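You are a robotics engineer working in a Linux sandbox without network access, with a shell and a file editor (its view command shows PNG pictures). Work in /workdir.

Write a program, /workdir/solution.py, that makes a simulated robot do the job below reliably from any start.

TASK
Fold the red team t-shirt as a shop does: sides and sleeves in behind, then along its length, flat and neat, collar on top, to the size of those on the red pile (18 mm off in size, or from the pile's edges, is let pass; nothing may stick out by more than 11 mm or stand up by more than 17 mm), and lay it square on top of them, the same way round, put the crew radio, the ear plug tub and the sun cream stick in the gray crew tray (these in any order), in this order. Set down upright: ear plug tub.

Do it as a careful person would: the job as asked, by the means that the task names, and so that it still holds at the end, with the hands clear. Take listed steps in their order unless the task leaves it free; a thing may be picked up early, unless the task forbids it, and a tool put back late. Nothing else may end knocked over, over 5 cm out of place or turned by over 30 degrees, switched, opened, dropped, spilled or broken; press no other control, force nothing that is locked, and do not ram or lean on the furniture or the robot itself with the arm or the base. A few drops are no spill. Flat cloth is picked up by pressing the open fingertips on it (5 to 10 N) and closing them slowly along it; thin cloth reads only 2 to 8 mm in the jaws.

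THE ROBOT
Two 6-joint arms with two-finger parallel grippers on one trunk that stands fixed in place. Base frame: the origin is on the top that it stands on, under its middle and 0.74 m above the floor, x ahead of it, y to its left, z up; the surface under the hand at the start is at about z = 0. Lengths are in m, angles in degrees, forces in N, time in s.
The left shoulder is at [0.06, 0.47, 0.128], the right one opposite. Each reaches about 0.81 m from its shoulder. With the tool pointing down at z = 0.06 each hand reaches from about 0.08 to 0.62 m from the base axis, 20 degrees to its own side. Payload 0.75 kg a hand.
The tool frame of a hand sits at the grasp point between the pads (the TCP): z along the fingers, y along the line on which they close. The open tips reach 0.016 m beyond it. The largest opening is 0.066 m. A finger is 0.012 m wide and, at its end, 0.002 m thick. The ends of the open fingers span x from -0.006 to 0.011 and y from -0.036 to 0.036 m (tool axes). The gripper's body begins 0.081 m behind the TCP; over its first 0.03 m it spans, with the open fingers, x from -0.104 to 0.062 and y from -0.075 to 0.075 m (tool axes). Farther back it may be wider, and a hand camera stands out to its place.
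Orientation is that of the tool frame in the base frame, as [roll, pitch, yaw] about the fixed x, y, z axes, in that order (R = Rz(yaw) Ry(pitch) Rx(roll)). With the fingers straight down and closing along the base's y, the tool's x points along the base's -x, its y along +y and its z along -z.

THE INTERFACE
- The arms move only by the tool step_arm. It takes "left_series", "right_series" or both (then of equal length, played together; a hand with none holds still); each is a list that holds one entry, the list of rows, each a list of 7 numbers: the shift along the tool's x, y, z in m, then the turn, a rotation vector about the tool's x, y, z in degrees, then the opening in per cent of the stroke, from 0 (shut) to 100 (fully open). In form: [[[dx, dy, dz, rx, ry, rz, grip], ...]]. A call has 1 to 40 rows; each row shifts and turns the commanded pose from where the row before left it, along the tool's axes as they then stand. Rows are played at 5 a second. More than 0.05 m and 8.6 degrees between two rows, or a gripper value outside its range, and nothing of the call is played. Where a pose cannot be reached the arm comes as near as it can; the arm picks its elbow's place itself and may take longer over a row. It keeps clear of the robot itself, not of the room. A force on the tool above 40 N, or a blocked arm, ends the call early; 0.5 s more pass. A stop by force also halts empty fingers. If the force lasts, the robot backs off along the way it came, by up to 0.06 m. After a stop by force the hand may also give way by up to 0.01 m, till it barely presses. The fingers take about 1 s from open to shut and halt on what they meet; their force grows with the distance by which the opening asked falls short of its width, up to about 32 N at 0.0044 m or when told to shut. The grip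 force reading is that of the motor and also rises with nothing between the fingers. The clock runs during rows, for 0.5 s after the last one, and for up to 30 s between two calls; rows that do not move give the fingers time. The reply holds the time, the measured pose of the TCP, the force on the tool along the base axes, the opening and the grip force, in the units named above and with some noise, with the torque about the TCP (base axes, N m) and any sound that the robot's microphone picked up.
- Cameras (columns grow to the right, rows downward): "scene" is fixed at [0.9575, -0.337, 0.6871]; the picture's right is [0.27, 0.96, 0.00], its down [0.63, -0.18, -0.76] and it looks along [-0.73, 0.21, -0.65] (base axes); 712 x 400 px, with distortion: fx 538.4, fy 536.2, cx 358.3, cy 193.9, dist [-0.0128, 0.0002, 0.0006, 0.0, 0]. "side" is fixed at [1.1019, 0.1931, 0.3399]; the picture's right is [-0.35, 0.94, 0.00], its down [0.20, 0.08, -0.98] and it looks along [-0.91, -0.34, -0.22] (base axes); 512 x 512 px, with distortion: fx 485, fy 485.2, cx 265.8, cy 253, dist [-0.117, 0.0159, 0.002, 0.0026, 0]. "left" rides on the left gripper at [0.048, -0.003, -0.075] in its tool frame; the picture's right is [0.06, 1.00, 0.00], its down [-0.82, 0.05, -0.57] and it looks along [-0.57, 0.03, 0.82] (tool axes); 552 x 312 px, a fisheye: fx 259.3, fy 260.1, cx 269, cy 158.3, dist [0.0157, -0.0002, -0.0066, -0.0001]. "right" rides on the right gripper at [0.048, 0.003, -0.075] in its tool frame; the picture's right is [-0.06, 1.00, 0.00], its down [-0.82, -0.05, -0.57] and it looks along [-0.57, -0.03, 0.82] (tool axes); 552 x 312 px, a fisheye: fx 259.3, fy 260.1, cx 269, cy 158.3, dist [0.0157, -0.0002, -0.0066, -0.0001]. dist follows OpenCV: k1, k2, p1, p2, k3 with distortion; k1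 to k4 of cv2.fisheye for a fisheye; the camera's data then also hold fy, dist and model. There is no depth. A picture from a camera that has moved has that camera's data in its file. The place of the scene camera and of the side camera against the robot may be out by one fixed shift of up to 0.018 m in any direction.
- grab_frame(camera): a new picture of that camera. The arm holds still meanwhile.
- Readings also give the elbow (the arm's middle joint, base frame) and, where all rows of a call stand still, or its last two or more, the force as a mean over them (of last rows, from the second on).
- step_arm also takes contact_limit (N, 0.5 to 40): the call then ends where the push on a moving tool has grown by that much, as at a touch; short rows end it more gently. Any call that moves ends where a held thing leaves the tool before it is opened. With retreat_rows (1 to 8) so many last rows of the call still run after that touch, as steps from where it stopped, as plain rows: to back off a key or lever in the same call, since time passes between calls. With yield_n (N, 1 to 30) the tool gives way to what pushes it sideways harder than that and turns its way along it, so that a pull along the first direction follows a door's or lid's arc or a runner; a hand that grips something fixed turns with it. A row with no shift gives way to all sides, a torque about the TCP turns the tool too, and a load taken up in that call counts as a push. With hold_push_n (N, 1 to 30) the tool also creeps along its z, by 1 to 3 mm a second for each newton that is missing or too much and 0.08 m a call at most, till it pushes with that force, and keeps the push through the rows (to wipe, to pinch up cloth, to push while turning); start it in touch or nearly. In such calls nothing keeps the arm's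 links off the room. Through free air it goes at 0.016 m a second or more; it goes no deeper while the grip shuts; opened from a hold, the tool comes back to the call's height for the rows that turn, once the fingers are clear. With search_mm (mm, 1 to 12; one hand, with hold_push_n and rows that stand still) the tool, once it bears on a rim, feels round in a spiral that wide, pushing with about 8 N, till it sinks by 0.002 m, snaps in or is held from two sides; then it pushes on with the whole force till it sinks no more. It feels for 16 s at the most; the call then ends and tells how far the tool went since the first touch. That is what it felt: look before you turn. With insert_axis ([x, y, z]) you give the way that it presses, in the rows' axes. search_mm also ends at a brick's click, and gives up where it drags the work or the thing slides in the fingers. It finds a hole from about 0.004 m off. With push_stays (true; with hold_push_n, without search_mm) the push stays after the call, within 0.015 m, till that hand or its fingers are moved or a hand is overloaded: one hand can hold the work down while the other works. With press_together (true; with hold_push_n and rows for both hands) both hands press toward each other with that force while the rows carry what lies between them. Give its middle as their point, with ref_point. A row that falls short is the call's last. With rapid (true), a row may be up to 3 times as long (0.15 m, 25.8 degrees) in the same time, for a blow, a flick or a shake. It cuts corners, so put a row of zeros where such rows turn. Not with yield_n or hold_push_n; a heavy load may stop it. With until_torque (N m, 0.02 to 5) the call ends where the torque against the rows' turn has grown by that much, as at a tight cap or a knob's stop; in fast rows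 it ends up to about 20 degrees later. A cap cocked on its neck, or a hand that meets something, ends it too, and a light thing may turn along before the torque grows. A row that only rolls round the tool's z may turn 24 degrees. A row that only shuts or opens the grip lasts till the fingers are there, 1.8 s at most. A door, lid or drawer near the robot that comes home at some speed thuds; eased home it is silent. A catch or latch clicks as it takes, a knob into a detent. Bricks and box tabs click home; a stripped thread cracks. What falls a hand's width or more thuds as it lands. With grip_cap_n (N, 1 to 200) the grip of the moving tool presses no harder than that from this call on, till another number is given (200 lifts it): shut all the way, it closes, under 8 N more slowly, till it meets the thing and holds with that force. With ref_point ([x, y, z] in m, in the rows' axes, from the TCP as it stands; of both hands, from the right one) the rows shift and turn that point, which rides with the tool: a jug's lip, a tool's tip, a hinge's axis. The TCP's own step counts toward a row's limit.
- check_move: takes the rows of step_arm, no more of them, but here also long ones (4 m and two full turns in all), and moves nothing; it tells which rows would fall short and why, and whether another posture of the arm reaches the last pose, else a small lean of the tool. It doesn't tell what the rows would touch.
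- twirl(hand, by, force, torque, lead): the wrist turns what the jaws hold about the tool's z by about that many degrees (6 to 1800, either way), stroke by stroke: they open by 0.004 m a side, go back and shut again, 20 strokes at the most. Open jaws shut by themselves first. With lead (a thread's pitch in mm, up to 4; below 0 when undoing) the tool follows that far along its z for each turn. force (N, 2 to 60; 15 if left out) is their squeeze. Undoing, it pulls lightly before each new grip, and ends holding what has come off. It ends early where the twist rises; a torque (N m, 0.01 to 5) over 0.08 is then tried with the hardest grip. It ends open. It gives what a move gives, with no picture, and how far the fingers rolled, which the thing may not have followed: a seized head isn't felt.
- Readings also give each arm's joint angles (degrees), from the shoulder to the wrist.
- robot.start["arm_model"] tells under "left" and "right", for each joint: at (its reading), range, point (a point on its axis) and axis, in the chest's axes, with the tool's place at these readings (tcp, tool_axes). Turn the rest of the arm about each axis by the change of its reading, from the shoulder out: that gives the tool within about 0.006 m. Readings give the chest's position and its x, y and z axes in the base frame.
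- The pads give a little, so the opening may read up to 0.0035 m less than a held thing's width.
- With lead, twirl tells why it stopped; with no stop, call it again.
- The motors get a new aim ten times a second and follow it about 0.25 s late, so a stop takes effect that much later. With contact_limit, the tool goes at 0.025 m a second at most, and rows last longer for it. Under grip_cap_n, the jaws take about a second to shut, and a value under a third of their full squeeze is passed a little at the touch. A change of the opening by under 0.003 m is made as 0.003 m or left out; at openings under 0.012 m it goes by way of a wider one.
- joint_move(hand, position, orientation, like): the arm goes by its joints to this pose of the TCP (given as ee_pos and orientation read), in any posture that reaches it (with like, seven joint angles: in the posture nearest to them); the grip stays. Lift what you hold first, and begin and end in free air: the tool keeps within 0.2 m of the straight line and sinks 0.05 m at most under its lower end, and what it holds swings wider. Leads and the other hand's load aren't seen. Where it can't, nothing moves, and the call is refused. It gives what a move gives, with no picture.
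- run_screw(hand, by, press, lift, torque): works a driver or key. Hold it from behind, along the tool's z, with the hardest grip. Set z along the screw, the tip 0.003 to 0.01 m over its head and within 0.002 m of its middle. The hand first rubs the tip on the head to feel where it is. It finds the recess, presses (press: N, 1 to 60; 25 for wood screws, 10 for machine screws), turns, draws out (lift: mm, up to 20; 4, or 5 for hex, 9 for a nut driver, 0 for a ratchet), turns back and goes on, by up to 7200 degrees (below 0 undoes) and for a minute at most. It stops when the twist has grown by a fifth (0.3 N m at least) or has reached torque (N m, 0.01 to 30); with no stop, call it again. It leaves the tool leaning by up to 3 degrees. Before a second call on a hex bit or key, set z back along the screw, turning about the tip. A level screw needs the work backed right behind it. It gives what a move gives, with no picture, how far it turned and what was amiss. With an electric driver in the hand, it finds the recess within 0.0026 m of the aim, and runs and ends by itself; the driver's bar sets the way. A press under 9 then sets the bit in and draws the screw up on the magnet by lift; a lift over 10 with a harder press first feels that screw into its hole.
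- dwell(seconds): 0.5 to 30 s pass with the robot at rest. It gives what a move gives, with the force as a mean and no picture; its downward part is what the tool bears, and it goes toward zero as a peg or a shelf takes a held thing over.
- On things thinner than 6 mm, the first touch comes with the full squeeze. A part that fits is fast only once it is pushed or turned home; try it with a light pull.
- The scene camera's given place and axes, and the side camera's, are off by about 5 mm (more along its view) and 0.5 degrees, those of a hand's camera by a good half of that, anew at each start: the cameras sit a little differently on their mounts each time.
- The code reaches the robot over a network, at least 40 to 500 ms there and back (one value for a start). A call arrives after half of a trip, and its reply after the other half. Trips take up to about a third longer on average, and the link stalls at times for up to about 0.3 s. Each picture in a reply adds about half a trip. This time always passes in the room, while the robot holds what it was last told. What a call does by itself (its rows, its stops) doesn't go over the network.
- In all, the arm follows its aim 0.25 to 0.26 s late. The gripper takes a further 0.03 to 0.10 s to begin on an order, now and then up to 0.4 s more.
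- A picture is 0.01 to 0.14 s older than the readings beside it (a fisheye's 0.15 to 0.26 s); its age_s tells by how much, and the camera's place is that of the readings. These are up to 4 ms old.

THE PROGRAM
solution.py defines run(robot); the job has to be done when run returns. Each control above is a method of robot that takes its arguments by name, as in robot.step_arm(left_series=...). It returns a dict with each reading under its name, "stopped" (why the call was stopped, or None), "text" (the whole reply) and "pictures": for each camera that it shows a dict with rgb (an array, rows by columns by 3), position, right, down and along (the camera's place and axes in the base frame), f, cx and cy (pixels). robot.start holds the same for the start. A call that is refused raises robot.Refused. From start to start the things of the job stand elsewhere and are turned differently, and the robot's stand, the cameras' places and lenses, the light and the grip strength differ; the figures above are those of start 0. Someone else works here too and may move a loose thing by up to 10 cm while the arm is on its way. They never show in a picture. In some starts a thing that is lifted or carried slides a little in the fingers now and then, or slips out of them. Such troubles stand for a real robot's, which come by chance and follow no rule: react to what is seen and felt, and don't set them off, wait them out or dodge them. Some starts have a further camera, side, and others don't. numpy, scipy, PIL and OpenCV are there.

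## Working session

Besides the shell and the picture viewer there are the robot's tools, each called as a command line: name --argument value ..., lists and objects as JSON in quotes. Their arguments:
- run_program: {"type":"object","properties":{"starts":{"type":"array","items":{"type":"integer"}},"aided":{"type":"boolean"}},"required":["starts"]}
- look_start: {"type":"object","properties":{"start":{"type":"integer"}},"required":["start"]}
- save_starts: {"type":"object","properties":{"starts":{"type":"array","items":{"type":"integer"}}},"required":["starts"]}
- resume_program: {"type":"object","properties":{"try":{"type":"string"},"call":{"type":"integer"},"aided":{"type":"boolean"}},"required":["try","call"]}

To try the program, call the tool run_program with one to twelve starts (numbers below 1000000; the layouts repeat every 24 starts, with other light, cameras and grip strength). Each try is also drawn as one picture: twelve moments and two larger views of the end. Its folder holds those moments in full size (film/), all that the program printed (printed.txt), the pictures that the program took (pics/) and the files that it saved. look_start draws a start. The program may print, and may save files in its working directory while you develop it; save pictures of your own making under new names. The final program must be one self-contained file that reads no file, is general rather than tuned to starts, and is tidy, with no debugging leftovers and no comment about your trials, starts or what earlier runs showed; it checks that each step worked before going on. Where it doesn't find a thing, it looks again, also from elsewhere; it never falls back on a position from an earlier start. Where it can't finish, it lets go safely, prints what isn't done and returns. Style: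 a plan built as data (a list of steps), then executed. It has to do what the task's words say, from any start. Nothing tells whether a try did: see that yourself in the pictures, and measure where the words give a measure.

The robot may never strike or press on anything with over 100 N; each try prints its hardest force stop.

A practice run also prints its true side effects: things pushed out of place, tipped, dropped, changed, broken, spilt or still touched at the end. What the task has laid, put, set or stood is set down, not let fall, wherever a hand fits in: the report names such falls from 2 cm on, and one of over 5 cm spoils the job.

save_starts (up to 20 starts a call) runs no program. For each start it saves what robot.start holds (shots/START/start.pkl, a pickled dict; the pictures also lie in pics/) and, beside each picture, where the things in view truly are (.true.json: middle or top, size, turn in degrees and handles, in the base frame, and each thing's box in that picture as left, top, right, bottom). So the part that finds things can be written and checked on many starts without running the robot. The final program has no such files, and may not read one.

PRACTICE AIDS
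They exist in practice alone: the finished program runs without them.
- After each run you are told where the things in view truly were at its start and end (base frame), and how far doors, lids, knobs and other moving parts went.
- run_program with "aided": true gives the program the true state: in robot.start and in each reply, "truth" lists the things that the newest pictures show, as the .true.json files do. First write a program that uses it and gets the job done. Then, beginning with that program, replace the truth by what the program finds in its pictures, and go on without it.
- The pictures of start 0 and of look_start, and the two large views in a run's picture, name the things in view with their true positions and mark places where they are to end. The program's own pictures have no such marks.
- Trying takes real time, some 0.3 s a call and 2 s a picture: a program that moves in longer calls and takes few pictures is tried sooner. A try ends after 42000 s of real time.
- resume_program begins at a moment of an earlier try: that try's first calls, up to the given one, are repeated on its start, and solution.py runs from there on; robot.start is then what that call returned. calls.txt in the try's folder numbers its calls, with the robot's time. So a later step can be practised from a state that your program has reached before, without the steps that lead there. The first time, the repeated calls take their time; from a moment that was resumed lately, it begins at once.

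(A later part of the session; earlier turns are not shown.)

```bash
cd /workdir && cat src/30_vision.py; ls dev; cat dev/b.sh; cat dev/rp.py; cat dev/tl.py; cat dev/pr.py
```

```text
# ---------------------------------------------------------------- pictures

Colour = namedtuple("Colour", "hue hue_spread saturation value dark_channel contrast")
RED = Colour(-3, 13, (0.36, 1), (0.15, 2), 1, 1.25)
ORANGE = Colour(18, 7, (0.5, 1), (0.25, 2), 2, 1.7)
YELLOW = Colour(49, 10, (0.45, 1), (0.3, 2), 2, 1.3)
BLUE = Colour(225, 25, (0.33, 1), (0.16, 2), 0, 1.7)
GRAY = Colour(222, 45, (0.04, 0.25), (0.22, 0.8), 1, 1.15)


class View:
    """A picture with its camera, whose place is corrected by what is known of the errors."""

    def __init__(self, rig, camera, picture):
        self.rig, self.camera, self.picture = rig, camera, picture
        rgb = cv2.GaussianBlur(picture["rgb"].astype(np.float32), (0, 0), 0.8)
        self.rgb = rgb / np.median(rgb[rgb.min(-1) >= np.percentile(rgb.min(-1), 85)], 0)   # the table is white
        self.hsv = cv2.cvtColor(self.rgb, cv2.COLOR_RGB2HSV)
        self.given = (np.asarray(picture["position"], float),
                      np.column_stack([picture["right"], picture["down"], picture["along"]]))
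        if camera in HANDS:
            arm = rig.arms[camera]
            tcp, axes = arm.read(rig.reply)
            self.joints = arm.inverse(tcp, axes)
            self.given = axes.T @ (self.given[0] - tcp), axes.T @ self.given[1]
        self.focal = np.array([picture["f"], picture.get("fy", picture["f"])])
        self.centre = np.array([picture["cx"], picture["cy"]])
        self.lens = np.asarray(picture.get("dist", np.zeros(5)), float)
        self.fisheye = picture.get("model") == "fisheye"

    def place(self, errors=None):
        """The camera's true position and axes."""
        position, axes = self.given
        if self.camera not in HANDS:
            errors = self.rig.scene_errors if errors is None else errors
            return position + errors[:3], axes @ turn(errors[3:])
        arm = self.rig.arms[self.camera]
        errors = arm.errors if errors is None else errors
        tcp, tool = arm.true_tcp(self.joints, errors)
        return tcp + tool @ (position + errors[9:12]), tool @ turn(errors[12:15]) @ axes

    def rays(self, pixels):
        """Unit rays through pixels, in the camera's axes."""
        flat = (np.asarray(pixels, float).reshape(-1, 2) - self.centre) / self.focal
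        if not len(flat):
            return np.zeros((0, 3))
        if not self.fisheye:
            flat = cv2.undistortPoints(flat[:, None], np.eye(3), self.lens)[:, 0]
            return unit(np.c_[flat, np.ones(len(flat))])
        angle = radius = np.linalg.norm(flat, axis=1)
        for _ in range(6):
            angle = radius / np.polyval([*self.lens[3::-1], 1], angle ** 2)
        return np.c_[unit(flat) * np.sin(angle)[:, None], np.cos(angle)]

    def pixels(self, points):
        """Pixels of points in the base frame; far outside the picture for those behind the camera."""
        position, axes = self.place()
        own = (np.asarray(points, float) - position) @ axes
        angle = np.arctan2(np.linalg.norm(own[..., :2], axis=-1), own[..., 2])[..., None]
        if self.fisheye:
            flat = unit(own[..., :2]) * angle * np.polyval([*self.lens[3::-1], 1], angle ** 2)
        else:
            k1, k2, p1, p2, k3 = self.lens
            a, b = np.moveaxis(own[..., :2] / np.maximum(own[..., 2:], 1e-3), -1, 0)
            r2 = a * a + b * b
            gain = np.polyval([k3, k2, k1, 1], r2)
            flat = np.stack([a * gain + 2 * p1 * a * b + p2 * (r2 + 2 * a * a),
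                             b * gain + 2 * p2 * a * b + p1 * (r2 + 2 * b * b)], -1)
        return np.where(angle < (1.3 if self.fisheye else 0.85), flat * self.focal + self.centre, -1e4)

    def on_level(self, rays, z, errors=None):
        """Where rays meet the level z."""
        position, axes = self.place(errors)
        rays = rays @ axes.T
        return position[:2] + rays[:, :2] * ((z - position[2]) / np.minimum(rays[:, 2], -0.02))[:, None]

    def sample(self, image, points):
        """Values of an image of this view at points of the base frame; 0 outside it."""
        pixels = self.pixels(points).astype(np.float32)
        return cv2.remap(image.astype(np.float32), pixels[..., 0], pixels[..., 1], cv2.INTER_LINEAR)

    def pale(self):
        return (self.hsv[..., 1] < 0.2) & (self.hsv[..., 2] > 0.45)

    def mask(self, colour):
        """Where the picture has this colour, with what the colour encloses."""
        hue, saturation, value = np.moveaxis(self.hsv, -1, 0)
        inside = np.abs((hue - colour.hue + 180) % 360 - 180) < colour.hue_spread
        for level, (low, high) in ((saturation, colour.saturation), (value, colour.value)):
            inside &= (low <= level) & (level <= high)
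        return ndimage.binary_fill_holes(ndimage.binary_opening(inside))

    def edge(self, colour):
        """Pixels, to a fraction, where a colour ends against something paler, and their outward ways."""
        mask = self.mask(colour)
        contours = cv2.findContours(mask.astype(np.uint8), cv2.RETR_EXTERNAL, cv2.CHAIN_APPROX_NONE)[0]
        pixels = np.vstack([np.zeros((0, 2), int)] + [c[:, 0] for c in contours if len(c) > 30])
        slope = np.gradient(cv2.GaussianBlur(mask.astype(np.float32), (0, 0), 2.0))
        outward = -unit(np.stack(slope[::-1], -1)[pixels[:, 1], pixels[:, 0]])
        steps = np.arange(-5, 6.01, 0.25)
        across = pixels[:, None] + steps[:, None] * outward[:, None]
        light = ndimage.map_coordinates(self.rgb[..., colour.dark_channel], [across[..., 1], across[..., 0]], order=1)
        inside, outside = light[:, :8], light[:, -10:]
        clear = ((outside.mean(1) > np.maximum(0.33, colour.contrast * inside.mean(1))) & (inside.min(1) > 0)
                 & (outside.min(1) > 0.8 * outside.mean(1)))
        rise = np.gradient(light, axis=1)
        rise = np.maximum(rise - 0.5 * rise.max(1, keepdims=True), 0)
        return (pixels + outward * ((rise * steps).sum(1) / (rise.sum(1) + 1e-9))[:, None])[clear], outward[clear]


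def look_from(rig, poses):
    """Bring the hands to these poses and take a picture with each."""
    rig.move({hand: [pose] for hand, pose in poses.items()}, speed=TRAVEL, rest=2)
    return [rig.look(hand) for hand in poses]


# ---------------------------------------------------------------- outlines
# An outline has one row for each corner, clockwise as seen from above:
# its place, and the lowest and highest level at which the thing is that wide.

Fit = namedtuple("Fit", "values misfit seen")


def prism(corners, low, high):
    return np.c_[corners, np.broadcast_to([low, high], (len(corners), 2))]


def placed(outline, frame):
    return np.c_[frame.to_table(outline[:, :2]), outline[:, 2:]]


def match_outline(views, colour, outline, yaws, taken=()):
    """The rough place of a large thing and how well it matches there, 1 at best.

    It is not sought inside the outlines that other things have taken.
    """
    step, corner, half = 0.005, np.array([-0.5, -1.2]), 110
    x, y = np.meshgrid(corner[0] + step * np.arange(360), corner[1] + step * np.arange(480), indexing="ij")
    grid = np.stack([x, y, np.full_like(x, outline[:, 3].mean())], -1)
    evidence = np.clip(sum(view.sample(np.where(view.mask(colour), 1, -1 * view.pale()), grid) for view in views), -1, 1)

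    def filled(image, cells, value):
        return cv2.fillPoly(image, [np.round(cells[:, ::-1]).astype(np.int32)], value)

    for other in taken:
        filled(evidence, (other[:, :2] - corner) / step, -1)
    matches = []
    for yaw in yaws:
        inside = filled(np.zeros((2 * half, 2 * half), np.float32), placed(outline, Frame(0, 0, yaw))[:, :2] / step + half, 1)
        template = 2 * inside - cv2.dilate(inside, np.ones((9, 9), np.uint8))
        scores = cv2.matchTemplate(evidence, template, cv2.TM_CCORR) / np.abs(template).sum()
        cell = np.array(np.unravel_index(scores.argmax(), scores.shape))
        matches.append((Frame(*(corner + step * (cell + half)), yaw), scores.max()))
    return max(matches, key=lambda match: match[1])


def fit_outline(views, colour, outline_for, start, spread):
    """Fit the values of outline_for to where the colour ends in the views.

    Also gives the median misfit in mm and the share of the outline that is seen where it should be.
    """
    level, edges = outline_for(start)[:, 2:].mean(), []
    for view in views:
        pixels, outward = view.edge(colour)
        rays = view.rays(pixels)
        points = view.on_level(rays, level)
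        outward = unit(view.on_level(view.rays(pixels + outward), level) - points)
        keep = rays @ view.place()[1][2] < -0.5
        edges.append((view, rays[keep], points[keep], outward[keep]))

    def normals(outline):
        return unit(np.roll(outline, -1, 0) - outline)[:, 1::-1] * [-1, 1]

    def pairs_at(values):
        outline = outline_for(values)
        levels = np.minimum(outline, np.roll(outline, -1, 0))[:, 2:]
        sides, crossings = [], []
        for view, rays, points, outward in edges:
            distances = side_distances(points, outline[:, :2]) + (outward @ normals(outline[:, :2]).T < 0.7)
            keep, side = distances.min(1) < 0.035, distances.argmin(1)
            sides.append(side[keep])
            crossings.append(np.stack([view.on_level(rays[keep], z) for z in levels[side[keep]].T], 1))
        return np.concatenate(sides), np.concatenate(crossings)

    def residuals_for(values):
        side, crossings = pairs_at(values)

        def residuals(values):
            corners = outline_for(values)[:, :2]
            return 1000 * ((crossings - corners[side, None]) * normals(corners)[side, None]).sum(-1).min(1)
        return residuals

    values, misfit = robust_fit(residuals_for, start, spread, [20, 20, 14, 10, 7, 5, 4, 3, 2, 2, 1.5, 1.5])
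    close = pairs_at(values)[1][np.abs(misfit) < 4].reshape(-1, 2)
    if len(close) < 20:
        return Fit(values, np.inf, 0.0)
    gaps = np.linalg.norm(points_along(outline_for(values)[:, :2])[:, None] - close, axis=-1).min(1)
    return Fit(values, np.median(np.abs(misfit)), np.mean(gaps < 0.006))


def fit_place(views, colour, outline, guess):
    """Fit a rigid outline. The fit's values are its frame."""
    fit = fit_outline(views, colour, lambda values: placed(outline, Frame(*values)), astuple(guess), [0.03, 0.03, 20])
    return fit._replace(values=Frame(*fit.values))


a1.py
a10.py
a11.py
a12.py
a13.py
a14.py
a15.py
a2.py
a3.pkl
a3.py
a4.py
a5.py
a6.py
a7.py
a8.py
a9.py
b.sh
cam.py
cm.pkl
cm.py
cm2.pkl
cm2.py
cm3.pkl
cm3.py
dbg.py
dr.py
dry.py
dv.py
dz.py
e1.py
e10.py
e11.py
e12.py
e13.py
e14.py
e15.py
e16.py
e17.py
e18.py
e19.py
e2.py
e20.py
e21.py
e22.py
e23.py
e24.py
e25.py
e26.py
e27.py
e28.py
e29.py
e3.py
e30.py
e31.py
e32.py
e4.py
e40.py
e41.py
e5.py
e50.py
e51.py
e52.py
e53.py
e6.py
e7.py
e8.py
e9.py
ed.py
en.py
ev.py
eye.py
feas.py
final_077.py
final_087.py
final_096.py
final_099.py
final_125.py
final_132.py
final_133.py
final_138.py
final_140.py
final_143.py
final_144.py
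final_145.py
final_147.py
final_149.py
fl.py
fo.py
fold_common.py
fs.py
fsim.py
fu.py
fv.py
go.sh
hs.py
ht.py
hw.py
io_.py
kin.py
l5.py
l5.sh
l6.py
l7.py
lc.py
lg.sh
lib0.py
lk.py
lo.py
lp.py
mg.py
mkst.py
mkst2.py
mont.py
mt.py
off.py
pileo.py
pk.py
pq.py
pr.pkl
pr.py
pu.py
pv.py
reg.py
rg.py
rp.py
rr.py
rs.pkl
rs.py
rt.py
runner.py
rv.py
sc.py
sh.py
sh2.py
sh3.py
sl.py
sm.py
so.py
sp.py
st.py
st2.py
st3.pkl
st3.py
states.pkl
sv.py
t1.py
t2.py
t3.py
t4.py
t5.py
t6.py
t7.py
t8.py
t9.py
tl.py
top.py
tr.py
tr097.py
truth.py
ts.py
ts2.py
tub90.pkl
tub91.pkl
tub93.pkl
two.py
wd.py
wy.py
x_e.py
x_f.py
x_fol.py
x_fol2.py
x_lay.py
x_lay2.py
x_lay3.py
x_lay4.py
x_lay5.py
x_near.py
x_nochk.py
x_p.py
x_rel.py
x_rel2.py
x_res.py
x_res2.py
x_sm.py
x_sm2.py
x_split.py
x_st.py
x_stick.py
x_t2.py
x_top.py
x_tub.py
xl.sh
zn.py
#!/bin/bash
# b.sh 'settings' [checkpoint.json] [extra.py]
cd /workdir
cat src/[0-9]*.py dev/runner.py > solution.py
if [ -n "$2" ]; then echo "CK = json.loads(r'''$(cat $2)''')" >> solution.py; python3 -c "import json;print('resume at call',json.load(open('$2'))['call'])"; fi
echo "$1" >> solution.py
if [ -n "$3" ]; then cat $3 >> solution.py; fi
python3 -m py_compile solution.py; date
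# offline replay of an unaided run: load(d) -> rig, views (calibrated)
import glob, json, sys, os, pickle
sys.path.insert(0,'/workdir/dev')
exec(''.join(open(f).read() for f in sorted(glob.glob('/workdir/src/[0-9]*.py'))))
np.set_printoptions(linewidth=200, suppress=True, precision=3)
def mount(h):
    s = 1 if h == 'left' else -1
    r = unit(np.array([0.06*s, .9982, 0])); a = unit(np.array([-.5732, .0345*s, .8188])); a = unit(a - r*(a@r))
    return np.array([.0475, -.003*s, -.075]), np.column_stack([r, np.cross(a, r), a])
class FakeRig:
    def __init__(s):
        s.arms = {n: Arm(n) for n in HANDS}; s.scene_errors = np.zeros(6); s.reply = {}
        for a in s.arms.values(): a.pose = a.rest_pose
def load(d):
    rig = FakeRig(); views = []
    for f in sorted(glob.glob(d + '/pics/*.png')):
        n, cam = os.path.basename(f)[:-4].split('_')
        if n == '000' or cam == 'side': continue
        p = json.load(open(f[:-4] + '.json')); p['rgb'] = cv2.imread(f)[:, :, ::-1].copy()
        if cam in HANDS:
            mp, mA = mount(cam); A = np.column_stack([p['right'], p['down'], p['along']]); U, _, Vt = np.linalg.svd(A); T = U @ Vt @ mA.T
            rig.reply = {cam + '_ee_pos': np.array(p['position']) - T @ mp, cam + '_orientation': Rotation.from_matrix(T).as_euler('xyz', degrees=True)}
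        v = View(rig, cam, p); v.n = int(n); views.append(v)
    cf = d + '/cal.pkl'
    if os.path.exists(cf): rig.scene_errors, rig.arms['left'].errors, rig.arms['right'].errors, rig.open = pickle.load(open(cf, 'rb'))
    else:
        rough, _ = match_outline(views[:3], RED, Shirt(Frame(0, 0, 0)).own_outline(), range(-30, 31, 3))
        rig.open = astuple(calibrate(rig, views[:19], rough))
        pickle.dump((rig.scene_errors, rig.arms['left'].errors, rig.arms['right'].errors, rig.open), open(cf, 'wb'))
    return rig, views
def cam(v):
    p, A = v.place(); c = dict(v.picture); c['position'] = p; c['right'], c['down'], c['along'] = A.T; c['name'] = v.camera; return c
def tip(v):
    tcp, A = v.rig.arms[v.camera].true_tcp(v.joints); return tcp + TIP * A[:, 2], np.degrees(np.arctan2(-A[0, 1], A[1, 1]))
def mm(x): return np.round(np.asarray(x, float) * 1e3).astype(int).tolist()
def fr(f): return f'({f.x*1e3:.0f},{f.y*1e3:.0f},{f.yaw:.1f})' if f else 'None'
def sh(s): return f'{fr(s.frame)} len {s.length*1e3:.0f} skew {s.skew*1e3:.0f} ' + ' '.join(f'{k}:{mm(v)}' for k, v in s.edges.items())
if __name__ == '__main__':
    rig, views = load(glob.glob('/workdir/runs/' + sys.argv[1] + '*')[0]); print(rig.open)
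    for v in views[19:]:
        if v.camera in HANDS: t, y = tip(v); print(v.n, v.camera, mm(t), round(y, 1))
# tl.py run... : ortho of the package after length, on the pile after lay (left, right hand) and after return, in the TRUE upper slab's frame
import sys; sys.path.insert(0,'/workdir/dev')
import re,glob,json,pickle,cv2,numpy as np
from cam import project
def top(c,x,y,yaw,z,S=0.16,n=320,box=True,txt=''):
    u=np.linspace(S,-S,n); U,V=np.meshgrid(u,u,indexing='ij'); a=np.radians(yaw)
    P=np.dstack([x+U*np.cos(a)-V*np.sin(a),y+U*np.sin(a)+V*np.cos(a),np.full((n,n),z)])
    px=project(c,P).astype(np.float32); im=cv2.remap(c['rgb'],px[...,0],px[...,1],cv2.INTER_CUBIC)[:,:,::-1].copy()
    im=np.clip(255*(im/255.)**0.75,0,255).astype(np.uint8); k=n/(2*S)
    if box: cv2.polylines(im,[np.round(np.array([(-.1075,-.122),(.1075,-.122),(.1075,.122),(-.1075,.122)])*k+n/2).astype(np.int32)],True,(0,255,255),1)
    cv2.putText(im,txt,(2,12),0,0.45,(255,0,0),1); return im
def info(d):
    step=None; o={}
    for l in open(d+'/log.txt'):
        if l.startswith('== '): step=l.split()[1]
        m=re.match(r'   TRUE folded.*(\[.*\]) (\S+)',l)
        if m and json.loads(m[1])[2]>20: o[step]=(*(np.array(json.loads(m[1])[:2])/1e3),float(m[2])-90)
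        m=re.match(r'   shirt fit   \((.*?)\)',l)
        if m: o['fit'+step]=[float(x) for x in m[1].split(',')]
    return o
if __name__=='__main__':
  cols=[]
  for a in sys.argv[1:]:
    for d in sorted(glob.glob(f'/workdir/runs/{a}*')):
        o=info(d); col=[]; nm=d.split('/')[-1].replace('_start','/'); Z=np.zeros((320,320,3),np.uint8)
        ld=lambda s: pickle.load(open(f'{d}/{s}.pkl','rb'))
        try:
            v=[c for c in ld('lay') if c['name'] in ('left','right')]
        except Exception: continue
        f=o.get('fitlength') 
        if f: col.append(top(v[0],f[0]/1e3+.122*np.cos(np.radians(f[2])),f[1]/1e3+.122*np.sin(np.radians(f[2])),f[2],0.015,txt=nm+' before'))
        else: col.append(Z)
        p=o.get('lay') or o.get('fetch') or info(glob.glob(f'/workdir/runs/{__import__("os").environ.get("SRC","068")}_start'+d.split('start')[1])[0])['fetch']
        col.append(top(v[4],*p,0.055,txt=nm+' lay L') if len(v)>4 else Z)
        try: col.append(top([c for c in ld('return') if c['name']=='left'][-1],*o['return'],0.055,txt='return'))
        except Exception: col.append(top(v[5],*p,0.055,txt='lay R') if len(v)>5 else Z)
        cols.append(np.vstack(col))
  cv2.imwrite('/workdir/view/a.png',np.hstack(cols))
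# print as marker
import sys; sys.path.insert(0,'/workdir/dev')
from rp import *
from multiprocessing import Pool
U,Vv=np.meshgrid(np.arange(.085,.19,.001),np.arange(-.082,.0825,.001),indexing='ij')
def white(v): return cv2.GaussianBlur(np.clip((v.rgb[...,1]/(v.rgb[...,0]+1e-3)-.45)/.4,0,1)*(v.rgb[...,1]>.3),(0,0),.6)
def grid(f,z,U=U,V=Vv): return np.dstack([f.to_table(np.dstack([U,V])),z+0*U])
def template(rig,views):
    f=Frame(*rig.open); g=grid(f,CLOTH_Z); S=[]
    for v in views[1:19]:
        ok=v.sample(v.mask(RED),g)>.5; S.append(np.where(ok,v.sample(white(v),g),np.nan))
    return np.nan_to_num(np.nanmedian(S,0)).astype(np.float32)
def locate(T,vs,f0,z,freez=False):
    W=[white(v) for v in vs]; x=np.zeros(4)
    def fr_(x): g=f0.shifted(.135+x[0]*1e-3,x[1]*1e-3); return Frame(g.x,g.y,g.yaw+x[2]).shifted(-.135)
    for sg in (8,3,1.2):
        t=cv2.GaussianBlur(T,(0,0),sg).ravel(); t=unit(t-t.mean())
        def res(x):
            g=grid(fr_(x),z+x[3]*1e-3*freez); o=[]
            for v,w in zip(vs,W):
                s=cv2.GaussianBlur(v.sample(w*v.inner,g),(0,0),sg).ravel(); o.append(unit(s-s.mean())-t)
            return np.concatenate(o)
        for it in range(8):
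            r=res(x); J=np.stack([(res(x+e)-res(x-e))/.8 for e in .4*np.eye(4)],1); x-=np.clip(np.linalg.solve(J.T@J+1e-5*np.eye(4),J.T@r),-6,6)
    return fr_(x),x,1-(r@r)/2/len(vs)
def stages(d):
    rig,views=load(d)
    for v in views: v.inner=None
    prs=[(a,b) for a,b in zip(views,views[1:]) if a.camera=='left' and b.camera=='right' and b.n==a.n+1]
    fin=[p for p in prs if abs(tip(p[0])[1]-tip(p[1])[1])<8 and abs(tip(p[0])[0][2]-.2)<.012 and p[0].n>100]
    pre=[p for p in prs if p[0].n<fin[0][0].n and abs(tip(p[0])[0][2]-.105)<.009 and abs(tip(p[0])[1]+90)<15]
    pk=[p for p in prs if pre[-2][0].n<p[0].n<pre[-1][0].n and abs(tip(p[0])[0][2]-.22)<.012][0]
    lg=[p for p in prs if p[0].n<pre[-2][0].n and abs(tip(p[0])[0][2]-.22)<.012][-1]
    for p in fin+pre+[pk,lg]:
        for v in p: v.inner=ndimage.binary_erosion(v.mask(RED),iterations=2)
    return rig,views,dict(long=lg,pre1=pre[-2],pack=pk,pre2=pre[-1],lay=fin[0],smooth=fin[-1])
def line(p):
    a,b=tip(p[0])[0],tip(p[1])[0]; return Frame(*((a+b)/2)[:2],np.degrees(np.arctan2(*(a-b)[1::-1]))-90)
def one(d):
    try:
        rig,views,S=stages(d); T=template(rig,views); o=dict(name=d[-12:].replace('_start','/'))
        l1,l2=line(S['pre1']),line(S['pre2']); pile=line(S['lay']).shifted(.15)
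        for k,f,z in (('long',l1.shifted(-.254),.012),('pre1',l1.shifted(-.254),.012),('pack',l2.shifted(-.228),.022),('pre2',l2.shifted(-.228),.022),('lay',pile.shifted(-.128),.064),('smooth',pile.shifted(-.128),.064)):
            g,x,c=locate(T,S[k],f,z,True); o[k]=np.r_[x,c]
            o[k+'_each']=np.array([locate(T,[v],g,z+x[3]*1e-3)[1][:3] for v in S[k]])
        return o
    except Exception as e: print(d,repr(e))
if __name__=='__main__':
    import warnings; warnings.simplefilter('ignore')
    R=[r for r in Pool(4).map(one,[d for a in sys.argv[1:] for d in sorted(glob.glob(f'/workdir/runs/{a}*'))]) if r]
    f='/workdir/dev/pr.pkl'; A=pickle.load(open(f,'rb')) if os.path.exists(f) else {}; A.update({r['name']:r for r in R}); pickle.dump(A,open(f,'wb'))
    for r in R[:14]: print(r['name'],*[k+str(r[k].round(1)).replace('  ',' ') for k in ('long','pack','pre2','lay')])
```

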